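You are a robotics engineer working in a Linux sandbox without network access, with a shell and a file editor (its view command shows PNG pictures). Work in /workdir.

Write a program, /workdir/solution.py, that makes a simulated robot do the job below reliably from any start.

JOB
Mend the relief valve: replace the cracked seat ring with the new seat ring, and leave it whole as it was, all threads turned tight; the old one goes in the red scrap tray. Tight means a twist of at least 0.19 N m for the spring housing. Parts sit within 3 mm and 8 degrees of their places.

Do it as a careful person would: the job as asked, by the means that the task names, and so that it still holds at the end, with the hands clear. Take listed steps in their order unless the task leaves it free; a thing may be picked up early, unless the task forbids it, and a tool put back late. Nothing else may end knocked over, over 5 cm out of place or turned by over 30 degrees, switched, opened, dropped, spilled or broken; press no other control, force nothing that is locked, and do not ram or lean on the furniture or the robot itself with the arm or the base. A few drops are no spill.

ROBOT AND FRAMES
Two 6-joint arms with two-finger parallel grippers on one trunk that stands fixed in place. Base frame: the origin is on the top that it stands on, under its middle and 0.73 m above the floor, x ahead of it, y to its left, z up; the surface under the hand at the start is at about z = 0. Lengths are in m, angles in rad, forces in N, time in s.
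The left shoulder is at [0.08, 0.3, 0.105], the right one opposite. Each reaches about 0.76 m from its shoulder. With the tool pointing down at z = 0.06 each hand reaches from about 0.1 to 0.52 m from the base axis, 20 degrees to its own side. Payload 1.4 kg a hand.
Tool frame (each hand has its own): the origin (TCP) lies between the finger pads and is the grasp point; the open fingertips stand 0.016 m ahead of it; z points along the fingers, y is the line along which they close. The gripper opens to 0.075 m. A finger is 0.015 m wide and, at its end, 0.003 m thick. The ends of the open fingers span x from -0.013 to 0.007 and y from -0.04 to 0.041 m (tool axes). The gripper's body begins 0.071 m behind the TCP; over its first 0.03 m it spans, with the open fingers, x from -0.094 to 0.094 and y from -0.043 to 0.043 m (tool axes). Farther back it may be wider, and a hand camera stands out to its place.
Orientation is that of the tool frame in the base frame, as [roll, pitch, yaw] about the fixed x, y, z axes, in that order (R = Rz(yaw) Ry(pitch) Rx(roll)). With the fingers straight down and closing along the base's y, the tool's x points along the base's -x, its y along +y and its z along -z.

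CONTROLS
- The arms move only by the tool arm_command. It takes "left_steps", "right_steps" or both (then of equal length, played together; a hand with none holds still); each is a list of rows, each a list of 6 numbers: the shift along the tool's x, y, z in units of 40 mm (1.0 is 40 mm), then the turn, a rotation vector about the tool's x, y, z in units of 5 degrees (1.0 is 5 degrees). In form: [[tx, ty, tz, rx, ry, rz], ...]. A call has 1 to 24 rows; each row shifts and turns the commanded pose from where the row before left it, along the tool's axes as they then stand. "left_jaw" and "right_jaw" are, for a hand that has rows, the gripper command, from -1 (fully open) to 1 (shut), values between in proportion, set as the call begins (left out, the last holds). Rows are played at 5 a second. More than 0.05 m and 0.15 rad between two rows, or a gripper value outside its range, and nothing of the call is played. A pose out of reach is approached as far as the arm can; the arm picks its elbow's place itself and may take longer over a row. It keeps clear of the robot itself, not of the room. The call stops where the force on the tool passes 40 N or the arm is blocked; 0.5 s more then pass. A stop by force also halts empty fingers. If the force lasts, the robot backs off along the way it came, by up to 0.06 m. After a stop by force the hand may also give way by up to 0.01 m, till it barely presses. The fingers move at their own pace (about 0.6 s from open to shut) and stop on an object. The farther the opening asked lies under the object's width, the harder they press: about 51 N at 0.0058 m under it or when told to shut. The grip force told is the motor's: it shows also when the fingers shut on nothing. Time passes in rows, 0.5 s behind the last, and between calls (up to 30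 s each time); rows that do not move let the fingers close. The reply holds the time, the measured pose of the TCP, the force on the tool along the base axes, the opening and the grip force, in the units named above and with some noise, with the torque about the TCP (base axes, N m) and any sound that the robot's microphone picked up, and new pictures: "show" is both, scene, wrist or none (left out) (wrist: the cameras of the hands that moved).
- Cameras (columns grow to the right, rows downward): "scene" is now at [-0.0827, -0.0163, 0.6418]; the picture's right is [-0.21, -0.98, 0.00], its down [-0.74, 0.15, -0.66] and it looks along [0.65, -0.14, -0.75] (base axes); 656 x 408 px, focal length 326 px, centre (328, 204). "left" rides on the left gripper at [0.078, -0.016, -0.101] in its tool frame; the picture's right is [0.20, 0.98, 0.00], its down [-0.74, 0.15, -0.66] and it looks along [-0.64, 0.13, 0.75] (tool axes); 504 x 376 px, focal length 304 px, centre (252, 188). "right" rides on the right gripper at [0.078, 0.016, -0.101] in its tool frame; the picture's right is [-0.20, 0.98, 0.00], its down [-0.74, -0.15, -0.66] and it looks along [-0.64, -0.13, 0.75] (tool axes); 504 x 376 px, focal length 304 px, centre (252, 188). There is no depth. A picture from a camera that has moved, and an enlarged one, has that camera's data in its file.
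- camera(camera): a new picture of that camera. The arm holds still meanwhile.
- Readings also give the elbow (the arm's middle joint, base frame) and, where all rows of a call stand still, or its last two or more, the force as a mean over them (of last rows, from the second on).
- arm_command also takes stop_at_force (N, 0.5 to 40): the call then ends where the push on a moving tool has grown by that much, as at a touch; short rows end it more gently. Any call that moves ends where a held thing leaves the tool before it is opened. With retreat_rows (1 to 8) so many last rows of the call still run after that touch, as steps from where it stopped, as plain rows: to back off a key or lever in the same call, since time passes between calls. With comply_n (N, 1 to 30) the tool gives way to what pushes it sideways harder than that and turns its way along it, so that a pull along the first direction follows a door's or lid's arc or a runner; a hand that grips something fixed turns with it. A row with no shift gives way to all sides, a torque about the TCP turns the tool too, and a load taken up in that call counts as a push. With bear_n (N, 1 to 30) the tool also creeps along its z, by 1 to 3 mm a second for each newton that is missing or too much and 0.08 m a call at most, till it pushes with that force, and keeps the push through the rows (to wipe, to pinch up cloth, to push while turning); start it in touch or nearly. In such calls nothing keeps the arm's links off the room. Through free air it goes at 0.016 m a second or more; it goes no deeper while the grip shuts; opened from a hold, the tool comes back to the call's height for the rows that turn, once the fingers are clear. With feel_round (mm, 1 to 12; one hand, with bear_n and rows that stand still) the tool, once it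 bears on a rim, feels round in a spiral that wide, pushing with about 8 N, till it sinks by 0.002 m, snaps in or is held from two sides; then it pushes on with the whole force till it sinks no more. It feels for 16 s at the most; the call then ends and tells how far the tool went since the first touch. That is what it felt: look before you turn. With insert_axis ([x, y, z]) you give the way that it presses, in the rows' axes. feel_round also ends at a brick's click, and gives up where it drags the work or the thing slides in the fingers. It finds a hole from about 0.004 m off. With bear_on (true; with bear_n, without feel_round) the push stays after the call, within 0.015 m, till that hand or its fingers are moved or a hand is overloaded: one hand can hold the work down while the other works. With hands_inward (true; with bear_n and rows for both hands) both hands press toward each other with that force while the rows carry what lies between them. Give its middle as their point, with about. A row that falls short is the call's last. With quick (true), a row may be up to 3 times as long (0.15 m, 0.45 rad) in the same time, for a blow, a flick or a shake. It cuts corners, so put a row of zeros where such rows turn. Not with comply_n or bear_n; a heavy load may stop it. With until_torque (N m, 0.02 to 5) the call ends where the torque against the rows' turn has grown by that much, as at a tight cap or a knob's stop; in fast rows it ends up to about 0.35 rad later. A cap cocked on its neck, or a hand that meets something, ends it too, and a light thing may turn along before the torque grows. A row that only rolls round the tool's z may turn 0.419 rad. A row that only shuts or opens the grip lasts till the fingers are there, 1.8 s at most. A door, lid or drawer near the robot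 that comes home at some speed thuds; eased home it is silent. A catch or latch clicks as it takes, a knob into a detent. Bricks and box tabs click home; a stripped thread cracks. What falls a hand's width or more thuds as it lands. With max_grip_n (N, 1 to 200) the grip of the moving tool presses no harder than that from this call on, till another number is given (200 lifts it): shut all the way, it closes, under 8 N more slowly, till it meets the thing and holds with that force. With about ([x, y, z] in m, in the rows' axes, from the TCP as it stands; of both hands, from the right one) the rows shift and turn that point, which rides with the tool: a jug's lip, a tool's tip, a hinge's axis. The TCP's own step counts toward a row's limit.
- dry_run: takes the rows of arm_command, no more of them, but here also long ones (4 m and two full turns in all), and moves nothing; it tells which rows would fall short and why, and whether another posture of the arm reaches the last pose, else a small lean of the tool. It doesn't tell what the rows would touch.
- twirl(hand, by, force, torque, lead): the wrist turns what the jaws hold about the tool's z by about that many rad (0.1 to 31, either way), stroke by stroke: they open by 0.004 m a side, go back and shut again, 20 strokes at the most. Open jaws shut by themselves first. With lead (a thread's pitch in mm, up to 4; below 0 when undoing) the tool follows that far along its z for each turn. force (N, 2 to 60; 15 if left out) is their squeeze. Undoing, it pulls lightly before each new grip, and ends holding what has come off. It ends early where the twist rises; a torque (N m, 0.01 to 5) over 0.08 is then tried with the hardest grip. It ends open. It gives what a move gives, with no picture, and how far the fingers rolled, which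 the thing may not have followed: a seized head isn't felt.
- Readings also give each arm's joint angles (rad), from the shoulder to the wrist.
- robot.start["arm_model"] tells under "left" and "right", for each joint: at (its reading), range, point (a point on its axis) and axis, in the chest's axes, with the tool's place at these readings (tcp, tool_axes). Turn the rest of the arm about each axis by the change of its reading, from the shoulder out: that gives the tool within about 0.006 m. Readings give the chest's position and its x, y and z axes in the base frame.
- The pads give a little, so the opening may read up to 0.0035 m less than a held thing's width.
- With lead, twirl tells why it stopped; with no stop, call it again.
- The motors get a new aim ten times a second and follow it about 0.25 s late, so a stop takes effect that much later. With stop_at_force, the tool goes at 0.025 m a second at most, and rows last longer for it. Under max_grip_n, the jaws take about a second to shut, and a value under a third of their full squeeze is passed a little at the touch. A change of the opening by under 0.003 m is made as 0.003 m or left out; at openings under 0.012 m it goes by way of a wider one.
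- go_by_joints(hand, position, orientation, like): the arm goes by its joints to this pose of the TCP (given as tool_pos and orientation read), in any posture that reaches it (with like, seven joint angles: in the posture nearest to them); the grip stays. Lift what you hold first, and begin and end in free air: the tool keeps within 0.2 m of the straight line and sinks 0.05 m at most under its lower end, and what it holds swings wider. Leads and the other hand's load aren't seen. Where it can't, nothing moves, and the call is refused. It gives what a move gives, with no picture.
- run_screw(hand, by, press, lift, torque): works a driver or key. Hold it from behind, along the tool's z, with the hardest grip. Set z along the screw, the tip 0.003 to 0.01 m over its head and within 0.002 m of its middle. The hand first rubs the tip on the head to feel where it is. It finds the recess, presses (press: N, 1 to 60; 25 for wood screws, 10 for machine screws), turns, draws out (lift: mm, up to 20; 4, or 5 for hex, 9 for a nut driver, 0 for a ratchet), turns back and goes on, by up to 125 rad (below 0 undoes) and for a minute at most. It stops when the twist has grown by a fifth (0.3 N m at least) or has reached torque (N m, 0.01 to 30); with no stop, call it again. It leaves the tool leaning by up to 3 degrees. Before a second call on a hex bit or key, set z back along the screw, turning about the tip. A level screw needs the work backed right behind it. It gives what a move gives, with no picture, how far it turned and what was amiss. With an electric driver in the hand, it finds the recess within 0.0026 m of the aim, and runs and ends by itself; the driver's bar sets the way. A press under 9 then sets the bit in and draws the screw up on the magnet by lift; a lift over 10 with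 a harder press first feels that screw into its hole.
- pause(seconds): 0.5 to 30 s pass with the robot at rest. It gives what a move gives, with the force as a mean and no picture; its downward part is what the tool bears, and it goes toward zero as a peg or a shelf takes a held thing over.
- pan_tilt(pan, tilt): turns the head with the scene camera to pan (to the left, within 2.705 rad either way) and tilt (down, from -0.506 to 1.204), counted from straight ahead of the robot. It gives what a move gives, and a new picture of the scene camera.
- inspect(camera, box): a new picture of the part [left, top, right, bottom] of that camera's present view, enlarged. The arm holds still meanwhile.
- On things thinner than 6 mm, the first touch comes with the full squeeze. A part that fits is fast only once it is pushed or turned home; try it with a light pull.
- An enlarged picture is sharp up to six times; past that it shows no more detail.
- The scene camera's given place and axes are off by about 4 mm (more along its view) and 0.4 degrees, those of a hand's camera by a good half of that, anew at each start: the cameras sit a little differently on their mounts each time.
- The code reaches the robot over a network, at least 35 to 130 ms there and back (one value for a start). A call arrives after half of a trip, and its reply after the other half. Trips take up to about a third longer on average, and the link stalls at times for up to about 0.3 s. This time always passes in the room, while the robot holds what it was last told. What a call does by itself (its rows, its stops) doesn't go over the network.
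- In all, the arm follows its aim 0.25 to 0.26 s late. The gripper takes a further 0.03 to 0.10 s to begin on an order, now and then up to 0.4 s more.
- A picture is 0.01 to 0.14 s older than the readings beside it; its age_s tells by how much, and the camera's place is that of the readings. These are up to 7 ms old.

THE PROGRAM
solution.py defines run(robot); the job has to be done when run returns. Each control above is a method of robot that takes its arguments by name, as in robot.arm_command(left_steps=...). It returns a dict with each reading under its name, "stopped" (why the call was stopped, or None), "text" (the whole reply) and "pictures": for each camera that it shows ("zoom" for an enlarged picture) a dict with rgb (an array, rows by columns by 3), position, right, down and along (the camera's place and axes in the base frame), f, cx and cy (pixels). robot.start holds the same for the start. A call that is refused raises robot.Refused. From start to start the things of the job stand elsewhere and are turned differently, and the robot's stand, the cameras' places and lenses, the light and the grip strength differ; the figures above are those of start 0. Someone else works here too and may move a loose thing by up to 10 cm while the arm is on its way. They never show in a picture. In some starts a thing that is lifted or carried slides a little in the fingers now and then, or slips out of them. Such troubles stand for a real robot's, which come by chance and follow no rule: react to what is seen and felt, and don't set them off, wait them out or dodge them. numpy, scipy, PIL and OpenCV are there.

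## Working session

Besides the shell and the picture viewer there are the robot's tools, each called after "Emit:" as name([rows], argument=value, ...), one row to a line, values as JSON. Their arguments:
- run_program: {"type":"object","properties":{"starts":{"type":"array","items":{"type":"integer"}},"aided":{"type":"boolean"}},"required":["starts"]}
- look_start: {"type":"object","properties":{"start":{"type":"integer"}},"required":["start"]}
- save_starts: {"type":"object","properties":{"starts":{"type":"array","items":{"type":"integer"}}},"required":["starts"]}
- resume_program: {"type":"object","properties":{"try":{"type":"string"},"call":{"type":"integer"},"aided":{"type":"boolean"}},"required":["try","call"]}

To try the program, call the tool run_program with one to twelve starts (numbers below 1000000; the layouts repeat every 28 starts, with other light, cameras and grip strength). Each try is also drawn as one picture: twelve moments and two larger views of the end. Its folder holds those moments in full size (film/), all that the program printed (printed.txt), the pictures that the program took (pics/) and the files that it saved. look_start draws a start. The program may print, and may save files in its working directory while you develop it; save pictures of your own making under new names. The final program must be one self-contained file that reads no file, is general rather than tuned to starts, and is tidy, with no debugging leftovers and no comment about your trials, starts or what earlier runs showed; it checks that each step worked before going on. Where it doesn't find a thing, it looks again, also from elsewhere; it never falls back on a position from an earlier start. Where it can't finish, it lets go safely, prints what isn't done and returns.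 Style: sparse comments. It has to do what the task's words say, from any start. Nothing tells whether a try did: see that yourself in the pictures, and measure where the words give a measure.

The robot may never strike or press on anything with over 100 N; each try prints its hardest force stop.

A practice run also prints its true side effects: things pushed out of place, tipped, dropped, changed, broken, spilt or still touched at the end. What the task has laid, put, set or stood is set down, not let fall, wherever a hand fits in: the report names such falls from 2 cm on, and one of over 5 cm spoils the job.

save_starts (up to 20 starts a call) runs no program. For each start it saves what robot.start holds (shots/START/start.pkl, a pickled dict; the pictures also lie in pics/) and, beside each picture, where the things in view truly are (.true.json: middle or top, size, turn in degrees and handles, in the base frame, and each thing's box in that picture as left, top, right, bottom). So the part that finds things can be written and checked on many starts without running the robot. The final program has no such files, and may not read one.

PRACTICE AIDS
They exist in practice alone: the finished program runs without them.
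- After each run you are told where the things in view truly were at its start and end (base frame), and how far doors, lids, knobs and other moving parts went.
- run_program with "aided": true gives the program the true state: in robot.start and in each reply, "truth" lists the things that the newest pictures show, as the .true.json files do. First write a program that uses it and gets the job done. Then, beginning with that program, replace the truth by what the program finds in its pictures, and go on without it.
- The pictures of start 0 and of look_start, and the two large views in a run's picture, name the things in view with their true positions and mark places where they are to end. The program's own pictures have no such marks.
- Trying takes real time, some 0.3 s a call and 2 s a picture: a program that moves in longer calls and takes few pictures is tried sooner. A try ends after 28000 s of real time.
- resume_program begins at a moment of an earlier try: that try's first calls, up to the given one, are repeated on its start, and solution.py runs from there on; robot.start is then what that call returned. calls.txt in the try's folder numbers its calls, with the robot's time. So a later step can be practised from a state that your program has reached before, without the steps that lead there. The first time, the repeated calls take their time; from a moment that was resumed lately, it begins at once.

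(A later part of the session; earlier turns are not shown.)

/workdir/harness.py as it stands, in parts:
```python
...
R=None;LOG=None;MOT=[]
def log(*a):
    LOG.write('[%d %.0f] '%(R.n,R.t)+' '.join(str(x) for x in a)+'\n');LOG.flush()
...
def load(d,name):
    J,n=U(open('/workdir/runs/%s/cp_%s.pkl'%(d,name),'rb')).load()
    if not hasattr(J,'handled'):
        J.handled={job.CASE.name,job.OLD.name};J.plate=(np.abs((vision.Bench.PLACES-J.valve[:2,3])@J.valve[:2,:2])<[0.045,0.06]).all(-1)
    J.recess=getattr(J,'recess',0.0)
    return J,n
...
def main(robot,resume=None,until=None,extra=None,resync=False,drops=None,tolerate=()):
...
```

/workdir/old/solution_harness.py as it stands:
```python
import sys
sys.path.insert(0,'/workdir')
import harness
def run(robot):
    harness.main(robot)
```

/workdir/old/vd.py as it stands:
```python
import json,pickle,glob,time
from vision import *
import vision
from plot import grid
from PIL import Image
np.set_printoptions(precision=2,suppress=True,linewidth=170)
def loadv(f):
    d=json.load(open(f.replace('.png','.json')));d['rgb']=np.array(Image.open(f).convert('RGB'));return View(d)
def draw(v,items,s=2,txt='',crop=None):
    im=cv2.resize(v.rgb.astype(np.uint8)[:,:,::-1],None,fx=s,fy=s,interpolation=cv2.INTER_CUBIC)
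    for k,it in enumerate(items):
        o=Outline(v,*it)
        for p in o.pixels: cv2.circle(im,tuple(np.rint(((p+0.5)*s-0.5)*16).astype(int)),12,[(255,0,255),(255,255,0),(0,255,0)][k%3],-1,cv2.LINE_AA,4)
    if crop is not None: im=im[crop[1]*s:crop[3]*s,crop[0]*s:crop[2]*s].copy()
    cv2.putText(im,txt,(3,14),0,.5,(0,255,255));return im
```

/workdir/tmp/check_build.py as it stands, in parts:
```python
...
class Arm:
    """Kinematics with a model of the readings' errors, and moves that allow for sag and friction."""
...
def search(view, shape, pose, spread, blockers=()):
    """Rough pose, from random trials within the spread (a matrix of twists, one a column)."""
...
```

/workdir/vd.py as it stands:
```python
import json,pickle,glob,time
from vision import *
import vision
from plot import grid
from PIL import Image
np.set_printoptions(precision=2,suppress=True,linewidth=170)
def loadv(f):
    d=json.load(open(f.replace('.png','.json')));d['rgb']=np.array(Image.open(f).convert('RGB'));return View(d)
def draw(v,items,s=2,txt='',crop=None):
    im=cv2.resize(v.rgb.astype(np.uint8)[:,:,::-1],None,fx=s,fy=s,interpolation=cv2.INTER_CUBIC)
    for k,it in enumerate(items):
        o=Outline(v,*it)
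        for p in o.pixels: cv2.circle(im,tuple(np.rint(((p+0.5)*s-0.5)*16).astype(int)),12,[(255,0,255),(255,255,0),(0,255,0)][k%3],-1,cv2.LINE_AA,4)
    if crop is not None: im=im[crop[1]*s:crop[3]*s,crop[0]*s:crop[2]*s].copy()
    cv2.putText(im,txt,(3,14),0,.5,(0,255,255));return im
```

```bash
cd /workdir && ls; d=$(ls -d */065_start3026 065_start3026 2>/dev/null | head -1); echo $d; ls $d; grep -n "==" $d/log.txt; cat solution_harness.py; cat harness.py | head -120
```

```text
__pycache__
ba.py
brief.sh
build.py
crop.py
dev.py
ed.py
ends.py
final.py
fitset.py
harness.py
hset.pkl
inner.py
job.py
kin.py
mk_held.py
mk_held2.py
mkset.py
mont.py
mot.py
motion.py
old
ov.py
pics
plot.py
qstat.py
resid.py
runs
rz.py
shots
side.py
slips.py
solution.py
solution_harness.py
start0
sumup.sh
t_b.py
t_bias.py
t_bias2.py
t_bias3.py
t_col.py
t_h.py
t_held.py
t_held2.py
t_hid.py
t_l.py
t_lab.py
t_lab2.py
t_lab3.py
t_ly.py
t_ly2.py
t_plan.py
t_plan2.py
t_rc.py
t_reach.py
t_right.py
t_sc.py
t_sc2.py
tight.py
tmp
vd.py
vision.py
vt.py
runs/065_start3026
calls.txt
cp_fit_housing.pkl
cp_fit_new_ring.pkl
cp_fit_poppet.pkl
cp_prepare.pkl
cp_remove_housing.pkl
cp_remove_poppet.pkl
cp_scrap_old_ring.pkl
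cp_screw_on.pkl
film
film.png
log.txt
mot.pkl
ov
pics
printed.txt
solution.py
1:[0 0] == prepare
17:[22 26] == remove_housing
47:[98 220] == remove_poppet
62:[116 240] == scrap_old_ring
74:[145 271] == fit_new_ring
112:[193 312] == fit_poppet
136:[233 344] == fit_housing
259:[369 474] == screw_on
import sys; sys.path.insert(0,'/workdir')
import harness
def run(robot): harness.main(robot)
import sys,pickle,os,time,json,traceback,builtins
import numpy as np,cv2
import motion,vision,job
from vd import draw
np.set_printoptions(precision=2,suppress=True,linewidth=170)
class Proxy:
    def __init__(s,robot,start=None):
        s._r=robot;s.n=0;s.start=start or robot.start;s.Refused=robot.Refused;s.t=0;s.truth={}
    def __getattr__(s,k):
        f=getattr(s._r,k)
        def g(**kw):
            r=f(**kw);s.n+=1;s.t=r.get('time',s.t);s.last=r
            for t in r.get('truth',[]) or []: s.truth[t['name']]=t
            if r.get('stopped'): log('  STOP',k,r['stopped'])
            for l in r['text'].split('\n'):
                if 'sound' in l.lower() or 'heard' in l.lower(): log('  SOUND',l[:200])
            return r
        return g
R=None;LOG=None;MOT=[]
def log(*a):
    LOG.write('[%d %.0f] '%(R.n,R.t)+' '.join(str(x) for x in a)+'\n');LOG.flush()
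def instrument():
    fit0=vision.fit;cnt=[0]
    def fit(view,shape,pose,spread,blockers=()):
        out=fit0(view,shape,pose,spread,blockers)
        who=sys._getframe(1).f_code.co_name
        if who=='<genexpr>':
            who=sys._getframe(3).f_code.co_name
            if out[1]<0.6: return out
        if who=='sight': who=sys._getframe(2).f_code.co_name+'.s'
        d=motion.twist(pose,out[0])*1e3;cnt[0]+=1
        log('  fit%03d'%cnt[0],who,'sup %.2f'%out[1],d.round(1))
        try: cv2.imwrite('ov/%03d.jpg'%cnt[0],draw(view,[(shape,out[0],blockers)],2,'%d %s %.2f'%(cnt[0],who,out[1])))
        except Exception as e: log('draw',e)
        pickle.dump(([(view.pose,view.f,view.centre)],pose,spread,out[0],R.n),open('ov/%03d.pkl'%cnt[0],'wb'))
        return out
    vision.fit=job.fit=fit
    play0=motion.Arm.play
    def play(s,rows,jaw=None,**o):
        q0=s.q.copy()
        ok=play0(s,rows,jaw,**o)
        r=s.reply;h=s.name;f=sys._getframe(1);kind=f.f_code.co_name
        if kind=='send': f=sys._getframe(2);kind=f.f_code.co_name
        qa=s.q.copy()
        for _ in range(4):
            T,Jm=s.chain(qa);qa=qa+np.linalg.solve(Jm,motion.twist(T,s.aim))
        MOT.append(dict(h=h,n=R.n,q0=q0,aims=[qa],q=s.q.copy(),free=(None if kind=='jaws' else kind=='follow'),op=s.opening,grip=r[h+'_grip_force'],F=r[h+'_ft_force'],M=r[h+'_moment'],pose=s.pose,want=f.f_locals.get('q',s.q) if kind=='follow' else s.q))
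        return ok
    motion.Arm.play=play
    job.print=log;vision.print=log
def droppers(plan):
    """plan: list of [step, part name, rise]; lets the part fall once when the hand has risen that far"""
    play0=motion.Arm.play;low={}
    def play(s,rows,jaw=None,**o):
        d=next((d for d in plan if s.part and d[0]==STEP[0] and d[1]==s.part.name),None)
        if not s.part: low.pop(s.name,None)
        if d is None or jaw is not None: return play0(s,rows,jaw,**o)
        z0=low.setdefault(s.name,s.pose[2,3]);T=s.pose
        for i,r in enumerate(rows):
            T=T@motion.frame(np.array(r[:3])*0.04,motion.rot(np.radians(5)*np.array(r[3:])))
            if (d[2](np.linalg.norm(T[:2,3]-JJ[0].valve[:2,3]),T[2,3]-z0) if callable(d[2]) else T[2,3]-z0>d[2]):
                if not play0(s,rows[:i+1],None,**o): return False
                plan.remove(d);log('DROP',d[:2],'at',s.carried[:3,3]*1e3)
                play0(s,[[0.]*6]*(3 if len(d)<4 else 1),s.opening+0.005);play0(s,[[0.]*6]*3,0)
                s.reply['stopped']='the held thing left the tool';s.aim=s.chain(s.q)[0];s.adrift=True
                return False
        return play0(s,rows,jaw,**o)
    motion.Arm.play=play
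STEP=[''];JJ=[]
def snap(J,name): J.turn_head(*J.gaze);cv2.imwrite(name+'.jpg',J.scene(vision.around(J.valve,0.16,0,0.08)).rgb[:,:,::-1].astype(np.uint8))
def seed(robot): return np.random.default_rng(int(np.asarray(robot.start['pictures']['scene']['rgb'],np.int64).sum()))
class OldPart(tuple):
    def __new__(c,*a): return tuple.__new__(c,a)
    name=property(lambda s:s[0])
class U(pickle.Unpickler):
    def find_class(s,m,n): return OldPart if n=='Part' else super().find_class(m,n)
def load(d,name):
    J,n=U(open('/workdir/runs/%s/cp_%s.pkl'%(d,name),'rb')).load()
    if not hasattr(J,'handled'):
        J.handled={job.CASE.name,job.OLD.name};J.plate=(np.abs((vision.Bench.PLACES-J.valve[:2,3])@J.valve[:2,:2])<[0.045,0.06]).all(-1)
    J.recess=getattr(J,'recess',0.0)
    return J,n
def save(J,name):
    for o in (J,*J.hands): o.robot=None
    pickle.dump((J,R.n),open('cp_%s.pkl'%name,'wb'))
    for o in (J,*J.hands): o.robot=R
def main(robot,resume=None,until=None,extra=None,resync=False,drops=None,tolerate=()):
    global R,LOG
    os.makedirs('ov',exist_ok=True);LOG=open('log.txt','w');R=Proxy(robot);instrument()
    if drops: droppers(drops)
    steps=[f.__name__ for f,_ in job.STEPS]
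    if resume:
        d,name=resume;J,R.n=load(d,name)
        P={p.name:p for p in (job.CASE,job.POPPET,job.OLD,job.NEW)};J.fitted=[P[p.name] for p in J.fitted]
        for h in J.hands: h.part=h.part and P[h.part.name];h.adrift=getattr(h,'adrift',False)
        for o in (J,*J.hands): o.robot=R
        steps=steps[steps.index(name)+1:] if name in steps else []
        if resync:
            for h in J.hands: h.read(robot.start);h.aim=h.chain(h.q)[0] if h.name in resync else h.aim
    else: J=job.Repair(R)
    JJ.append(J)
    try:
        for st in steps:
            if until=='': break
            log('==',st);STEP[0]=st
            try: getattr(J,st)()
            except motion.Trouble as err:
                if st not in tolerate: raise
                log('TOLERATED',err);print(st,err);snap(J,st)
                if J.main.part: J.release(J.main,0)
                J.stand_by(J.main)
            save(J,st)
            if st==until: break
        if extra: extra(J,R,log)
    except Exception as err:
        log(traceback.format_exc());print(traceback.format_exc().strip().split('\n')[-1])
        if isinstance(err,(motion.Trouble,robot.Refused)) and STEP[0]!='prepare':
            save(J,'failed');log('== give_up');J.give_up()
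            snap(J,'end')
    for h in J.hands: log(h.name,'offsets',h.offsets*1e3,'shift',h.shift*1e3)
```

```bash
cd /workdir && sed -n 136,260p runs/065_start3026/log.txt | cut -c1-150
```

```text
[233 344] == fit_housing
[237 346]   fit061 find sup 0.83 [ 0.7 -2.3  1.1  0.   0.   0. ]
[239 348] choose [0.16 0.06 0.  ] swing 0.00 lean 0.45 merit 3.0
[242 354]   fit062 close_in sup 0.96 [0.2 0.3 0.8 0.  0.  0. ]
[244 355]   fit063 close_in sup 0.97 [ 0.7 -0.6 -0.3  0.   0.   0. ]
[246 356]   fit064 close_in sup 0.86 [-1.1 -0.3 -0.3  0.   0.   0. ]
[250 361]   fit065 see_held sup 0.84 [0.5 0.4 0.9 5.8 5.2 0. ]
[250 361] held [30.22  0.57 72.27] axis [-0.43 -0.   -0.9 ] op 44.0
[252 363]   fit066 see_held sup 0.88 [ 0.2 -1.4 -0.1  0.1 -0.3  0. ]
[252 363] held [30.16  0.61 72.17] axis [-0.42 -0.01 -0.91] op 44.0
[252 363] lift risen 10.8 slid [-0.06  0.04 -0.1  -0.42 -2.1   0.67] op 44.0
[254 365]   fit067 see_held sup 0.86 [ 0.5 -1.3  0.1  2.5 -3.6 -0. ]
[254 365] held [29.97  0.63 71.89] axis [-0.42 -0.   -0.91] op 44.0
[256 367]   fit068 see_held sup 0.93 [ 0.  -0.9 -0.4 -1.5  3.3  0. ]
[256 367] held [30.04  0.69 72.03] axis [-0.42 -0.01 -0.91] op 44.0
[257 367] label 54
[260 370]   fit069 see_held sup 0.88 [ 0.9 -1.4 -0.7 -4.6 -0.5 -0.3]
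[260 370] held [30.09  0.6  72.34] axis [-0.42 -0.01 -0.91] op 44.0
[261 370] label now 13
[261 370] choose [ 0.33 -0.02  0.  ] swing 0.00 lean 0.40 merit 3.0
[264 374]   fit070 watch_housing.s sup 0.94 [-2.8  0.1 -1.5  4.6  4.2 -5.7]
[265 374]   fit071 watch_housing sup 0.93 [ -2.   -4.9  -3.  -19.7   6.1   0. ]
[265 374] housing at [  1.63  -0.26 157.99] [-42.18 -45.25]
[267 375]   fit072 watch_housing.s sup 0.94 [ 0.2 -1.1  0.2 -0.9 -0.7 -1.1]
[268 375]   fit073 watch_housing sup 0.93 [ 2.3  3.7  1.8 11.7 -7.3 -0. ]
[268 375] housing at [  1.16   1.21 147.1 ] [-39.33 -36.67]
[268 375] miss [2.49 2.39 7.1 ]
[277 382]   fit074 watch_housing.s sup 0.93 [-0.3  0.2 -0.2  0.9  0.9 -0.1]
[278 382]   fit075 watch_housing sup 0.95 [-0.8  0.9  0.9  2.8 -0.8 -0. ]
[278 382] housing at [ -2.67  -0.88 138.99] [ 1.93 -4.74]
[278 382] miss [-1.59  0.08 -1.01]
[280 384]   fit076 watch_housing.s sup 0.95 [-0.1  0.1  0.   0.4  0.4  0.3]
[281 384]   fit077 watch_housing sup 0.93 [ 0.2  0.4 -0.   2.7  0.1 -0. ]
[281 384] housing at [ -0.94   0.52 127.1 ] [35.28 22.26]
[281 384] down 0.0 [-0.94  0.52  3.1 ]
[283 390]   fit078 watch_housing.s sup 0.94 [ 0.2  0.1  0.1 -0.  -0.3  1. ]
[284 390]   fit079 watch_housing sup 0.89 [ 0.5 -0.6 -0.2 -0.3  0.8 -0. ]
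[284 390] housing at [  1.8    1.65 124.2 ] [49.39 36.68]
[284 390] down 0.003 [1.8  1.65 0.2 ]
[286 392]   fit080 watch_housing.s sup 0.93 [-0.   0.   0.   0.1  0.   0.3]
[287 392]   fit081 watch_housing sup 0.92 [ 0.  -0.8 -0.6 -2.9  2.7 -0. ]
[287 392] housing at [ 0.4   0.69 98.62] [-24.8  -29.41]
[287 392] miss [0.17 0.48 5.62]
[289 395]   fit082 watch_housing.s sup 0.97 [ 0.   0.1  0.1  0.1 -0.   0.3]
[290 395]   fit083 watch_housing sup 0.92 [-0.1  1.   0.5  2.4 -2.  -0. ]
[290 395] housing at [-0.85 -0.09 81.14] [22.43 14.58]
[290 395] down 0.0 [-0.85 -0.09  5.14]
[292 400]   fit084 watch_housing.s sup 0.94 [-0.1 -0.  -0.2  0.1  0.2 -0.1]
[293 400]   fit085 watch_housing sup 0.92 [-0.2  0.   0.2 -1.1 -0.7 -0. ]
[293 400] housing at [ 0.55  0.32 78.3 ] [35.54 29.07]
[293 400] down 0.003 [0.55 0.32 2.3 ]
[295 402]   fit086 watch_housing.s sup 0.94 [-0.  -0.1 -0.  -0.  -0.  -0.4]
[296 402]   fit087 watch_housing sup 0.93 [ 0.2 -0.4 -0.7 -1.4  2.2 -0. ]
[296 402] housing at [  1.53   0.81 100.48] [-35.14 -35.53]
[296 402] miss [0.42 0.55 7.48]
[298 405]   fit088 watch_housing.s sup 0.94 [ 0.1  0.1  0.  -0.  -0.3  0.4]
[299 405]   fit089 watch_housing sup 0.91 [-0.2  0.4  0.6  0.3 -2.2  0. ]
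[299 405] housing at [ 0.59  0.62 81.89] [15.76  9.78]
[299 405] down 0.0 [0.59 0.62 5.89]
[301 411]   fit090 watch_housing.s sup 0.94 [ 0.2 -0.1  0.1 -0.5 -0.2  0.3]
[302 411]   fit091 watch_housing sup 0.91 [ 0.1 -0.2 -0.3 -0.1  1.4 -0. ]
[302 411] housing at [ 1.88  1.51 78.83] [30.45 22.31]
[302 411] down 0.003 [1.88 1.51 2.83]
[304 412]   fit092 watch_housing.s sup 0.94 [ 0.  -0.1 -0.1  0.1  0.1 -0.1]
[305 412]   fit093 watch_housing sup 0.93 [ 0.5 -0.7 -0.3 -0.4  0.5 -0. ]
[305 412] housing at [  0.38  -0.25 101.33] [-32.49 -35.41]
[305 412] miss [-0.06  0.2   8.33]
[307 415]   fit094 watch_housing.s sup 0.96 [ 0.   0.   0.  -0.1  0.2  0.2]
[308 415]   fit095 watch_housing sup 0.93 [-0.2  0.9  0.7  1.3 -2.7 -0. ]
[308 415] housing at [-0.45 -0.79 82.51] [17.02 10.63]
[308 415] down 0.0 [-0.45 -0.79  6.51]
[310 421]   fit096 watch_housing.s sup 0.94 [-0.2 -0.   0.1 -0.   0.1 -0.2]
[311 421]   fit097 watch_housing sup 0.91 [-1.1  0.5 -0.  -1.   0.6 -0. ]
[311 421] housing at [ 0.26 -1.02 79.59] [31.51 27.7 ]
[311 421] down 0.003 [ 0.26 -1.02  3.59]
[313 422]   fit098 watch_housing.s sup 0.94 [-0.1  0.   0.   0.1  0.1 -0.1]
[314 422]   fit099 watch_housing sup 0.93 [ 1.1 -1.2 -0.5 -1.5  1.7 -0. ]
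[314 422] housing at [  1.6    0.19 102.06] [-36.93 -37.34]
[314 422] miss [ 0.71 -0.17  9.06]
[316 425]   fit100 watch_housing.s sup 0.95 [ 0.   0.   0.   0.1 -0.2 -0.3]
[317 425]   fit101 watch_housing sup 0.93 [ 0.   0.3  0.4  2.5 -0.7  0. ]
[317 425] housing at [ 0.58 -0.44 79.35] [20.34 14.15]
[317 425] down 0.0 [ 0.58 -0.44  3.35]
[319 431]   fit102 watch_housing.s sup 0.96 [ 0.1  0.   0.1 -0.4  0.1  0.6]
[320 431]   fit103 watch_housing sup 0.92 [-0.   1.1 -0.2  0.4 -2.  -0. ]
[320 431] housing at [ 2.58  0.63 76.26] [32.13 26.94]
[320 431] down 0.003 [2.58 0.63 0.26]
[322 432]   fit104 watch_housing.s sup 0.96 [ 0.  -0.  -0.   0.1 -0.   0.1]
[323 432]   fit105 watch_housing sup 0.90 [ 0.1 -1.4 -0.5 -0.3  4.6 -0. ]
[323 432] housing at [ 0.57 -0.76 76.01] [-18.53 -20.78]
[323 432] miss [-0.2  -1.44  6.01]
[331 438]   fit106 watch_housing.s sup 0.96 [-0.   0.1  0.1 -0.1 -0.1 -0.1]
[332 438]   fit107 watch_housing sup 0.93 [-0.1  0.7  0.4  1.6 -2.3  0. ]
[332 438] housing at [ 0.39  0.95 71.28] [ 1.72 -9.9 ]
[332 438] miss [-0.5   0.16  1.28]
[334 440]   fit108 watch_housing.s sup 0.95 [ 0.   0.1 -0.   0.3  0.3  0.2]
[335 440]   fit109 watch_housing sup 0.96 [-0.6  0.7  0.5 -0.6 -1.   0. ]
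[335 440] housing at [-0.57  0.5  63.68] [28.49 16.71]
[335 440] down 0.0 [-0.57  0.5   6.68]
[337 446]   fit110 watch_housing.s sup 0.95 [-0.1 -0.1  0.  -0.1  0.1  0.5]
[338 446]   fit111 watch_housing sup 0.97 [ 0.3  0.  -0.3  4.9 -3.3  0. ]
[338 446] housing at [ 1.03  1.84 61.05] [36.86 20.81]
[338 446] down 0.003 [1.03 1.84 4.05]
[340 448]   fit112 watch_housing.s sup 0.94 [ 0.   0.  -0.  -0.  -0.3 -0.2]
[341 448]   fit113 watch_housing sup 0.90 [ 0.8 -0.8 -0.   1.4  2.7 -0. ]
[341 448] housing at [ 1.7   1.16 78.96] [-27.11 -32.71]
[341 448] miss [0.33 1.15 8.96]
[348 453]   fit114 watch_housing.s sup 0.95 [ 0.  -0.1 -0.1 -0.1 -0.1 -0.4]
[349 453]   fit115 watch_housing sup 0.91 [-0.6  0.6 -0.3  0.9  0.7 -0. ]
[349 453] housing at [ 0.28  0.44 70.81] [  0.46 -11.08]
[349 453] miss [-1.31  0.24  0.81]
[358 460]   fit116 watch_housing.s sup 0.96 [ 0.   0.   0.  -0.2 -0.1 -0. ]
[359 460]   fit117 watch_housing sup 0.95 [-0.2  0.2  0.3 -0.   0.  -0. ]
[359 460] housing at [ 0.92  0.33 69.44] [10.14  1.58]
[359 460] miss [-0.7   0.1  -0.56]
[361 462]   fit118 watch_housing.s sup 0.94 [-0.1  0.  -0.   0.   0.1 -0.2]
[362 462]   fit119 watch_housing sup 0.93 [ 0.1  0.5 -0.6  2.1 -2.5 -0. ]
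[362 462] housing at [-0.12 -0.35 59.87] [36.91 23.64]
[362 462] down 0.0 [-0.12 -0.35  2.87]
[364 468]   fit120 watch_housing.s sup 0.94 [ 0.3 -0.1  0.2 -0.5 -0.4  0.4]
[365 468]   fit121 watch_housing sup 0.94 [ 0.2  0.9  0.7 10.3 -5.8 -0. ]
[365 468] housing at [-0.24  0.15 57.78] [47.83 25.17]
[365 468] down 0.003 [-0.24  0.15  0.78]
[369 474] == screw_on
[372 477]   fit122 reach_housing.s sup 0.95 [ 0.6  0.2 -0.8  0.6 -0.9 -0.1]
```

```bash
cd /workdir && cat > downs.py <<'EOF'
import sys,glob,re,os
for b in sys.argv[1:]:
    for d in sorted(glob.glob('runs/%s_start*'%b)):
        if not os.path.exists(d+'/log.txt'): continue
        st=None;out={}
        for l in open(d+'/log.txt'):
            m=re.search(r'== (\w+)',l)
            if m: st=m.group(1)
            m=re.search(r'down (\S+) \[(.*)\]',l)
            if m:
                v=[float(x) for x in m.group(2).split()]
                out.setdefault(st,[]).append(('' if float(m.group(1))==0 else '>')+'%.1f'%v[2])
        print(d[5:].ljust(14),' | '.join(k[4:8]+' '+' '.join(v).replace(' >','>') for k,v in out.items()))
EOF
python downs.py 058 059 060 061 062 065
```

```text
058_start286   
059_start235   new_ 0.7 | popp 0.4 | hous -4.7 -4.6 -1.5
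059_start255   new_ -0.1 | popp 0.6 | hous -6.1 -5.8 -1.6
059_start265   new_ 0.2 | popp -0.0 | hous -4.6 -4.7 -1.4
059_start283   new_ -0.4 | popp 0.4 | hous -6.6 -7.0 -1.3
059_start286   new_ -0.2 | popp 4.9>-0.1 | hous -4.7 -5.8 -1.5
059_start308   new_ 0.7 | popp 0.1 | hous -5.3 -4.9 -1.6
059_start309   new_ -0.2 | popp 0.3 | hous -4.0 -5.3 -1.5
059_start310   new_ 0.6 | popp 0.6 | hous -5.1 -4.1 -1.6
059_start311   new_ -0.4 | popp 3.9>0.5 | hous -4.8 -6.5 -1.4
059_start314   
059_start315   new_ -0.1 | popp 0.3 | hous -6.0 -4.8 -1.4
059_start316   new_ 5.3>2.7 6.1>6.0 5.8>5.9 4.8>2.2 0.6 | popp 0.6 | hous -4.3 -5.8 -1.7
062_start1011  new_ -0.6 | popp 0.3 | hous -5.4 -5.7 -1.7
062_start203   new_ -0.5 | popp 0.4 | hous -6.0 -4.8 -1.8
062_start314   new_ -0.2 | popp 0.3 | hous -6.9 -5.6 -2.4
062_start316   new_ -0.2 | popp 0.5 | hous -4.8 -4.9 -1.8
065_start24    new_ -0.3 | popp 0.7 | hous -7.2 -2.9 -1.7
065_start27    new_ -0.6 | popp 0.6 | hous -6.0 -4.6 -1.7
065_start3020  new_ -0.2 | popp 0.5 | hous -5.3 -4.2 -1.7
065_start3021  new_ -0.3 | popp 0.5 | hous -6.0 -6.8 -1.9
065_start3022  new_ -0.4 | popp 0.4 | hous -2.5 -5.2 -1.8
065_start3023  new_ -0.5 | popp 0.1 | hous -5.9 -4.6 -1.6
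065_start3024  
065_start3025  new_ -0.4 | popp 0.4 | hous -4.4 -4.8 -1.6
065_start3026  new_ -0.6 | popp 0.4 | hous 3.1>0.2 5.1>2.3 5.9>2.8 6.5>3.6 3.4>0.3 6.7>4.0 2.9>0.8
065_start3027  new_ -0.6 | popp 0.6 | hous -5.6 -6.8 -1.7
065_start3028  new_ 2.7>-0.6 | popp 0.4 | hous -4.1 -3.0 -1.8
065_start3029  new_ -0.5 | popp 0.4 | hous -6.2 -4.5 -1.8
```

```bash
cd /workdir && python - <<'EOF'
import pickle,numpy as np
np.set_printoptions(precision=0,suppress=True,linewidth=170)
M=pickle.load(open('runs/065_start3026/mot.pkl','rb'))
for m in M:
    if 236<=m['n']<=300 or 364<=m['n']<=380:
        print(m['n'],m['h'][0],{None:'J',True:'F',False:'i'}[m['free']],'q',m['q']*1e3,'dq',(m['q']-m['q0'])*1e3,'aim-q',(m['aims'][0]-m['q'])*1e3,'F',np.array(m['F']))
EOF
grep -n "STOP\|SOUND" runs/065_start3026/log.txt | head; sed -n 250,270p runs/065_start3026/calls.txt | cut -c1-200
```

```text
238 r F q [-170. -110. 1781. 1055. 1537.   26.] dq [ 5. -4.  0.  1. -1.  2.] aim-q [ 1. -9.  0. 10. -8.  5.] F [ 4. -1.  1.]
240 r F q [1267.   -3. 1686. 1039. 1530.   21.] dq [1437.  107.  -95.  -16.   -7.   -5.] aim-q [  5.   9. -12.   2.  11.   7.] F [-2. -5. -4.]
241 r F q [1271.   -4. 1790.  952. 1531.   22.] dq [  4.  -1. 104. -87.   1.   1.] aim-q [  1. -18.   9. -10.  10.   5.] F [2. 4. 3.]
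243 r F q [1270.   71. 1850.  816. 1533.   27.] dq [   1.   77.   56. -135.    1.    6.] aim-q [ -1.   4.  18. -20.   8.   1.] F [-1. -1.  1.]
245 r F q [1268.  121. 1896.  712. 1534.   20.] dq [  -1.   51.   43. -104.    0.   -5.] aim-q [ -5.  14.   9. -13.  -0.  -5.] F [ 0. -2.  2.]
247 r i q [1270.  123. 1895.  713. 1534.   21.] dq [ 3.  2. -5.  0. -1.  2.] aim-q [ -3.  -2.   5. -15.   1.  -2.] F [-0. -2. -1.]
248 r F q [1269.  123. 1894.  715. 1533.   22.] dq [-1.  1. -1.  2. -1.  0.] aim-q [ 1. -1.  1. -2.  1. -0.] F [-0. -2. -0.]
249 r J q [1269.  123. 1894.  714. 1529.   21.] dq [-0. -0. -0. -0. -4. -1.] aim-q [ 1. -0.  1. -1.  5.  1.] F [-0. -2. -0.]
251 r F q [1267.  118. 1855.  770. 1530.   22.] dq [ -0.  -3. -43.  55.  -2.   3.] aim-q [  1. -30. -24.  -7.  -0.  -2.] F [ 0. -2. -6.]
253 r F q [1264.  198. 1146. 1395. 1527.   17.] dq [  -1.   82. -712.  624.   -2.   -3.] aim-q [  1.   9. -36.   5.   0.   4.] F [-2. -5. -8.]
255 r F q [ 768.  324.  997. 1412. 1537.   24.] dq [-495.  129. -153.   15.    8.    9.] aim-q [  1.  -1. -22. -11.   3.   4.] F [-1.  0. -3.]
259 r F q [ 712.  314. 1014. 1441. 1230. -678.] dq [ -54.   -8.   13.   30. -307. -701.] aim-q [ -6.  -1. -19. -11. -21. -15.] F [-2.  0. -4.]
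262 l F q [ 850. -175. 1823. 1073. 1501.   -1.] dq [952. -44.  30.  65. -13.  12.] aim-q [ 9.  1. -6. 10.  2.  2.] F [2. 0. 1.]
263 l F q [ 851. -191. 1899.  934. 1507.   -5.] dq [   2.  -16.   76. -138.    6.   -4.] aim-q [ 7. 16. 24. 34. 11. -5.] F [ 1. -1.  4.]
266 r F q [ 715.  300. 1083. 1407. 1241. -676.] dq [  7. -12.  65. -34.  12.   6.] aim-q [  5. -33.  34. -53.  -4.   5.] F [5. 3. 0.]
269 r i q [ 712.  311. 1058. 1443. 1241. -676.] dq [ -3.  11. -25.  36.  -0.  -1.] aim-q [  2.   1.  14. -31.  -8.   1.] F [-2. -2. -4.]
270 r i q [ 715.  334. 1054. 1445. 1243. -676.] dq [ 3. 23. -4.  3.  2.  1.] aim-q [  0.  -5.  19. -38. -10.   0.] F [-2. -2. -4.]
271 r i q [ 712.  334. 1047. 1448. 1242. -677.] dq [-3.  0. -7.  3. -1. -2.] aim-q [  3. -14.  25. -39.  -7.   2.] F [-1. -1. -5.]
272 r i q [ 714.  333. 1049. 1450. 1233. -677.] dq [ 2. -1.  2.  2. -8.  1.] aim-q [  1. -13.  24. -29. -11.   2.] F [ 0.  0. -2.]
273 r i q [ 714.  333. 1048. 1450. 1235. -676.] dq [ 0.  0. -1. -1.  2.  0.] aim-q [  1. -14.  25. -40.   4.   1.] F [-2. -0. -4.]
274 r i q [ 712.  335. 1042. 1458. 1234. -677.] dq [-1.  2. -6.  8. -1. -0.] aim-q [  2. -16.  31. -37.   6.   2.] F [ 1.  1. -2.]
275 r i q [ 716.  346. 1043. 1454. 1235. -676.] dq [ 3. 11.  1. -4.  0.  1.] aim-q [ -1.  -7.  31. -42.  -4.   1.] F [-7. -5. -8.]
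276 r i q [ 713.  349. 1042. 1454. 1239. -676.] dq [-3.  3. -1.  0.  4. -1.] aim-q [  2. -19.  32. -44.   7.   1.] F [-2. -2. -5.]
279 r F q [ 712.  406. 1003. 1479. 1239. -676.] dq [ -1.  57. -38.  25.   0.   1.] aim-q [  0.  -5.  29. -33.  -9.   1.] F [-4. -2. -5.]
282 r F q [ 713.  448.  951. 1510. 1241. -676.] dq [  1.  42. -53.  30.   2.  -1.] aim-q [ -1. -22.  43. -53.  -8.   2.] F [-5. -4. -6.]
285 r F q [ 714.  249. 1348. 1208. 1240. -676.] dq [   2. -199.  398. -302.   -1.    0.] aim-q [  6. -36.  39. -56.   6.   7.] F [5. 3. 1.]
288 r F q [ 714.  319. 1317. 1237. 1243. -674.] dq [ -0.  69. -31.  29.   3.   2.] aim-q [ -0.   3.  21. -38. -11.  -1.] F [-4. -3. -3.]
291 r F q [ 713.  350. 1284. 1258. 1243. -676.] dq [ -2.  31. -33.  21.   0.  -2.] aim-q [  2.  -9.  23. -45.  -7.   3.] F [-4. -2. -5.]
294 r F q [ 713.  238. 1358. 1197. 1242. -675.] dq [  -0. -112.   74.  -60.   -1.    1.] aim-q [  0. -31.  26. -47.   2.  -0.] F [7. 5. 2.]
297 r F q [ 712.  314. 1322. 1227. 1241. -675.] dq [ -1.  76. -36.  30.  -1.   0.] aim-q [  1.   1.  25. -39.  -7.   1.] F [-2. -2. -3.]
300 r F q [ 712.  344. 1290. 1247. 1242. -675.] dq [  0.  30. -32.  20.   1.   0.] aim-q [ -0.  -8.  22. -45.  -7.   1.] F [-0. -0. -2.]
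366 r F q [ 710.  366. 1337. 1225. 1246. -681.] dq [ 1.  1. -5. 12.  5. -1.] aim-q [ -1.  -1.   5. -12.  -5.   1.] F [-2. -2. -5.]
367 r J q [ 709.  366. 1322. 1230. 1245. -682.] dq [ -1.   0. -14.   5.  -1.  -1.] aim-q [  1.  -2.  19. -17.  -4.   2.] F [-1. -1. -2.]
368 l F q [ 854. -169. 1772. 1104. 1507.   -9.] dq [  -2.   13. -152.  144.   -2.   -2.] aim-q [  2.  14. -19.   9.   2.   2.] F [-2.  3. -5.]
369 l F q [ -99. -125. 1738. 1061. 1507.  -18.] dq [-953.   44.  -34.  -43.    0.   -9.] aim-q [-5.  6. -7. -9. -8.  1.] F [-2. -1. -2.]
370 r F q [ 710.  400. 1082. 1421. 1246. -682.] dq [   1.   33. -241.  192.    0.   -0.] aim-q [ -1.  14.  26. -13.  -0.   0.] F [-5. -4. -5.]
371 r F q [ 768.  146. 1441. 1136. 1525.   18.] dq [  59. -254.  359. -285.  279.  700.] aim-q [  8. -14.  40. -32.  16.   9.] F [2. 1. 1.]
373 r F q [ 772.  207. 1550.  964. 1526.   21.] dq [   4.   61.  106. -171.    1.    4.] aim-q [  5.  14.  37. -32.  15.   6.] F [2. 2. 2.]
374 r J q [ 772.  207. 1550.  964. 1526.   22.] dq [ 0.  0.  0. -0.  0.  0.] aim-q [  5.  14.  36. -32.  15.   6.] F [0. 1. 2.]
375 r F q [  686.   449.  1194.  1470.  1097. -1401.] dq [  -86.   242.  -356.   506.  -429. -1423.] aim-q [ -3.   9.  26. -16.  -9.  -7.] F [-7. -4. -4.]
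376 r F q [  688.   445.  1207.  1460.  1096. -1402.] dq [  2.  -4.  13. -11.  -2.  -0.] aim-q [  3. -10.  32. -24.  -7.  -7.] F [5. 3. 2.]
377 r F q [  686.   447.  1208.  1459.  1098. -1405.] dq [-2.  2.  1. -0.  2. -4.] aim-q [ -3.  11.  31. -24.  -2.  -4.] F [1. 2. 2.]
378 r F q [  689.   446.  1208.  1461.  1094. -1404.] dq [ 3. -1.  0.  1. -4.  2.] aim-q [  2.   1.  31. -25.  -5.   6.] F [-2. -3. -2.]
379 r F q [  686.   447.  1210.  1456.  1096. -1405.] dq [-3.  1.  2. -5.  2. -1.] aim-q [ -3.  12.  29. -20.   7.   2.] F [-1. -2. -0.]
380 r J q [  683.   451.  1209.  1466.  1095. -1403.] dq [-3.  5. -2. 11. -1.  2.] aim-q [ -0.   7.  30. -30.   8.  -0.] F [-3. -2. -0.]
270:[453 670]   STOP arm_command stopped in row 13 (right hand): the torque grew by the amount asked; the commanded pose is now the measured one
272:[457 680]   STOP arm_command stopped in row 13 (right hand): the torque grew by the amount asked; the commanded pose is now the measured one
274:[461 686]   STOP arm_command stopped in row 7 (right hand): the torque grew by the amount asked; the commanded pose is now the measured one
250 361.1 s inspect
251 362.8 s arm_command
252 362.9 s inspect
253 365.0 s arm_command
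254 365.1 s inspect
255 367.4 s arm_command
256 367.5 s inspect
257 367.7 s inspect
258 367.8 s inspect
259 369.9 s arm_command
260 370.0 s inspect
261 370.2 s inspect
262 373.1 s arm_command
263 373.9 s arm_command
264 373.9 s inspect
265 374.2 s inspect
266 375.4 s arm_command
267 375.5 s inspect
268 375.8 s inspect
269 376.7 s arm_command
270 377.4 s arm_command
```

```bash
cd /workdir && cat > solution.py <<'EOF'
import sys; sys.path.insert(0,'/workdir')
import harness, motion, job
import numpy as np
def run(robot):
    play0=motion.Arm.play
    def play(s,rows,jaw=None,**o):
        ok=play0(s,rows,jaw,**o)
        lines=[l for l in s.reply['text'].split('\n') if not any(l.startswith(k) for k in ('left_','right_','chest','head','time'))]
        harness.log('TEXT',s.name,len(rows),' / '.join(lines)[:400],'joints',s.reply[s.name+'_joint angles'])
        if harness.R.n>282: raise SystemExit
        return ok
    motion.Arm.play=play
    try: harness.main(robot,resume=('065_start3026','fit_poppet'),until='fit_housing')
    except SystemExit: pass
EOF
tail -20 harness.py
```

```text
    try:
        for st in steps:
            if until=='': break
            log('==',st);STEP[0]=st
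            try: getattr(J,st)()
            except motion.Trouble as err:
                if st not in tolerate: raise
                log('TOLERATED',err);print(st,err);snap(J,st)
                if J.main.part: J.release(J.main,0)
                J.stand_by(J.main)
            save(J,st)
            if st==until: break
        if extra: extra(J,R,log)
    except Exception as err:
        log(traceback.format_exc());print(traceback.format_exc().strip().split('\n')[-1])
        if isinstance(err,(motion.Trouble,robot.Refused)) and STEP[0]!='prepare':
            save(J,'failed');log('== give_up');J.give_up()
            snap(J,'end')
    for h in J.hands: log(h.name,'offsets',h.offsets*1e3,'shift',h.shift*1e3)
    log('end');pickle.dump(MOT,open('mot.pkl','wb'))
```

Emit:
resume_program(try="065_start3026", call=233)

```text
start 3026: the program ran to its end; ended at 387 s after 50 calls; force stops 0; side effects: rf bonnet is still touched; picture: runs/066_start3026/film.png
truly, at the start (base frame, m): new seat ring middle [0.237, -0.038, 0.006], turned -57.0 degrees; spring housing middle [0.33, -0.02, 0.097], turned -90.0 degrees; scrap top [0.356, -0.222, 0.004], turned -104.0 degrees; red scrap tray middle [0.356, -0.222, 0.018], turned -104.0 degrees; small parts board middle [0.34, 0.2, 0.015], turned -90.0 degrees; hex key set middle [0.54, 0.4, 0.014], turned -80.0 degrees; spring clamp middle [0.369, 0.5, 0.012], turned -20.0 degrees; ear defenders middle [0.42, -0.51, 0.041], turned -78.0 degrees; relief valve leaflet middle [0.592, -0.131, 0.133], turned -91.0 degrees
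truly, at the end (base frame, m): valve poppet middle [0.33, -0.021, 0.101], turned -90.0 degrees; spring plate middle [0.33, -0.02, 0.086], turned -90.0 degrees; valve spring middle [0.33, -0.02, 0.105], turned -90.0 degrees; spring button middle [0.33, -0.02, 0.128], turned -90.0 degrees; spring housing middle [0.329, -0.023, 0.188], turned -103.0 degrees; cracked seat ring middle [0.357, -0.222, 0.01], turned -120.0 degrees; scrap top [0.356, -0.222, 0.004], turned -104.0 degrees; small parts board middle [0.34, 0.2, 0.015], turned -90.0 degrees; red scrap tray middle [0.356, -0.222, 0.018], turned -104.0 degrees; relief valve leaflet middle [0.592, -0.131, 0.133], turned -91.0 degrees
```

```bash
cd /workdir && cp old/solution_063.py solution.py && grep TEXT runs/066_start3026/log.txt | cut -c1-330
```

```text
[234 345] TEXT right 2 right joints allow a turn about the tool's z of: [2.094, -2.094] joints [-0.175, -0.103, 0.0, 1.775, 1.063, 1.539, 0.028]
[235 346] TEXT right 1 right joints allow a turn about the tool's z of: [2.094, -2.094] joints [-0.175, -0.106, 0.0, 1.782, 1.052, 1.539, 0.026]
[238 347] TEXT right 1 right joints allow a turn about the tool's z of: [2.094, -2.094] joints [-0.171, -0.11, 0.0, 1.782, 1.052, 1.536, 0.026]
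[240 353] TEXT right 17 right joints allow a turn about the tool's z of: [2.094, -2.094] joints [1.272, -0.009, 0.0, 1.689, 1.038, 1.534, 0.024]
[241 354] TEXT right 1 right joints allow a turn about the tool's z of: [2.094, -2.094] joints [1.267, -0.01, 0.0, 1.791, 0.949, 1.531, 0.021]
[243 355] TEXT right 4 right joints allow a turn about the tool's z of: [2.094, -2.094] joints [1.265, 0.063, 0.0, 1.859, 0.812, 1.534, 0.023]
[245 357] TEXT right 3 right joints allow a turn about the tool's z of: [2.094, -2.094] joints [1.272, 0.124, 0.0, 1.892, 0.717, 1.534, 0.024]
[247 358] TEXT right 1 right joints allow a turn about the tool's z of: [2.094, -2.094] joints [1.271, 0.124, 0.0, 1.892, 0.717, 1.536, 0.024]
[248 359] TEXT right 1 right joints allow a turn about the tool's z of: [2.094, -2.094] joints [1.271, 0.124, 0.0, 1.89, 0.717, 1.534, 0.024]
[249 361] TEXT right 6 right joints allow a turn about the tool's z of: [2.094, -2.094] joints [1.271, 0.124, 0.0, 1.89, 0.717, 1.534, 0.024]
[251 363] TEXT right 5 right joints allow a turn about the tool's z of: [2.094, -2.094] joints [1.269, 0.122, 0.0, 1.847, 0.777, 1.532, 0.024]
[253 365] TEXT right 7 right joints allow a turn about the tool's z of: [2.094, -2.094] joints [1.264, 0.209, 0.0, 1.127, 1.407, 1.529, 0.019]
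[255 368] TEXT right 8 right joints allow a turn about the tool's z of: [2.094, -2.094] joints [0.771, 0.328, 0.0, 0.99, 1.417, 1.539, 0.028]
[259 370] TEXT right 8 right joints allow a turn about the tool's z of: [2.793, -1.396] joints [0.714, 0.312, 0.0, 1.018, 1.438, 1.232, -0.681]
[262 373] TEXT left 11 left joints allow a turn about the tool's z of: [2.094, -2.094] joints [0.85, -0.176, 0.0, 1.826, 1.068, 1.501, 0.0]
[263 374] TEXT left 1 left joints allow a turn about the tool's z of: [2.094, -2.094] / the left forearm leant on something, up to 5 N joints [0.853, -0.185, 0.0, 1.908, 0.92, 1.51, -0.003]
[266 376] TEXT right 3 right hand out of reach, approached as far as the arm can: row 2 (row 2: the arm would meet the other arm; short by 0.004 m and 0.0 rad) / right joints allow a turn about the tool's z of: [2.793, 0.0] / the left forearm leant on something, up to 5 N joints [0.714, 0.312, 0.0, 1.058, 1.433, 1.253, -0.682]
[269 377] TEXT right 1 right joints allow a turn about the tool's z of: [2.793, 0.0] joints [0.707, 0.337, 0.0, 1.019, 1.487, 1.241, -0.684]
[270 378] TEXT right 1 right joints allow a turn about the tool's z of: [2.793, 0.0] joints [0.709, 0.365, 0.0, 1.014, 1.487, 1.225, -0.684]
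[271 378] TEXT right 1 right joints allow a turn about the tool's z of: [2.793, 0.0] joints [0.707, 0.365, 0.0, 1.002, 1.487, 1.225, -0.688]
[272 379] TEXT right 1 right joints allow a turn about the tool's z of: [2.793, 0.0] joints [0.707, 0.365, 0.0, 1.002, 1.487, 1.223, -0.686]
[273 380] TEXT right 1 right joints allow a turn about the tool's z of: [2.793, 0.0] joints [0.707, 0.367, 0.0, 1.0, 1.489, 1.223, -0.688]
[274 381] TEXT right 1 right joints allow a turn about the tool's z of: [2.793, 0.0] joints [0.707, 0.367, 0.0, 1.0, 1.489, 1.223, -0.686]
[275 382] TEXT right 1 right joints allow a turn about the tool's z of: [2.793, 0.0] joints [0.705, 0.367, 0.0, 1.0, 1.489, 1.223, -0.688]
[276 382] TEXT right 1 right joints allow a turn about the tool's z of: [2.793, 0.0] joints [0.707, 0.367, 0.0, 1.0, 1.489, 1.223, -0.688]
[277 383] TEXT right 1 right joints allow a turn about the tool's z of: [2.793, 0.0] joints [0.705, 0.367, 0.0, 1.002, 1.484, 1.223, -0.688]
[278 384] TEXT right 1 right joints allow a turn about the tool's z of: [2.793, 0.0] joints [0.705, 0.368, 0.0, 1.007, 1.484, 1.215, -0.689]
[279 385] TEXT right 1 right joints allow a turn about the tool's z of: [2.793, 0.0] joints [0.705, 0.368, 0.0, 1.002, 1.484, 1.215, -0.689]
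[282 386] TEXT right 1 right joints allow a turn about the tool's z of: [0.349, -1.396] joints [0.7, 0.386, 0.0, 0.953, 1.529, 1.237, -0.695]
[283 387] TEXT right 1 right joints allow a turn about the tool's z of: [0.0, -1.396] joints [0.7, 0.407, 0.0, 0.942, 1.536, 1.225, -0.695]
```

```bash
cd /workdir && ls runs/066_start3026/film; python - <<'EOF'
import pickle,numpy as np
np.set_printoptions(precision=3,suppress=True,linewidth=170)
s=pickle.load(open('shots/0/start.pkl','rb'))
for h in ('left','right'):
    m=s['arm_model'][h]
    for k in m: print(h,k,np.array(m[k]))
EOF
```

```text
00_0s.png
01_24s.png
02_42s.png
03_69s.png
04_96s.png
05_117s.png
06_155s.png
07_189s.png
08_236s.png
09_294s.png
10_346s.png
11_387s.png
left at [0.008 0.439 0.    1.331 1.387 1.558 0.011]
left range [[-2.583  3.019]
 [-1.536  2.059]
 [ 0.     0.   ]
 [ 0.035  3.054]
 [-1.536  1.536]
 [ 0.035  3.107]
 [-2.059  2.059]]
left point [[ 0.06   0.3   -0.041]
 [ 0.08   0.3    0.   ]
 [ 0.08   0.3    0.   ]
 [ 0.192  0.299  0.239]
 [ 0.444  0.297  0.25 ]
 [ 0.483  0.297  0.175]
 [ 0.443  0.297  0.14 ]]
left axis [[ 0.     0.    -1.   ]
 [ 0.008  1.     0.   ]
 [ 0.     0.     0.   ]
 [ 0.008  1.     0.   ]
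 [ 0.008  1.     0.   ]
 [ 1.    -0.008 -0.014]
 [ 0.014  0.013  1.   ]]
left slides [False False False False False False False]
left tcp [0.397 0.295 0.01 ]
left tool_axes [[-1.    -0.003  0.015]
 [-0.003  1.    -0.013]
 [-0.014 -0.013 -1.   ]]
right at [0.009 0.457 0.    1.285 1.426 1.559 0.011]
right range [[-2.583  3.019]
 [-1.536  2.059]
 [ 0.     0.   ]
 [ 0.035  3.054]
 [-1.536  1.536]
 [ 0.035  3.107]
 [-2.059  2.059]]
right point [[ 0.06  -0.3   -0.041]
 [ 0.08  -0.3    0.   ]
 [ 0.08  -0.3    0.   ]
 [ 0.196 -0.299  0.237]
 [ 0.448 -0.297  0.255]
 [ 0.486 -0.296  0.179]
 [ 0.445 -0.296  0.145]]
right axis [[ 0.     0.     1.   ]
 [-0.009  1.     0.   ]
 [ 0.     0.     0.   ]
 [-0.009  1.     0.   ]
 [-0.009  1.     0.   ]
 [-1.    -0.009  0.025]
 [-0.026  0.011 -1.   ]]
right slides [False False False False False False False]
right tcp [ 0.398 -0.295  0.015]
right tool_axes [[-1.     0.002  0.026]
 [ 0.002  1.     0.011]
 [-0.026  0.011 -1.   ]]
```

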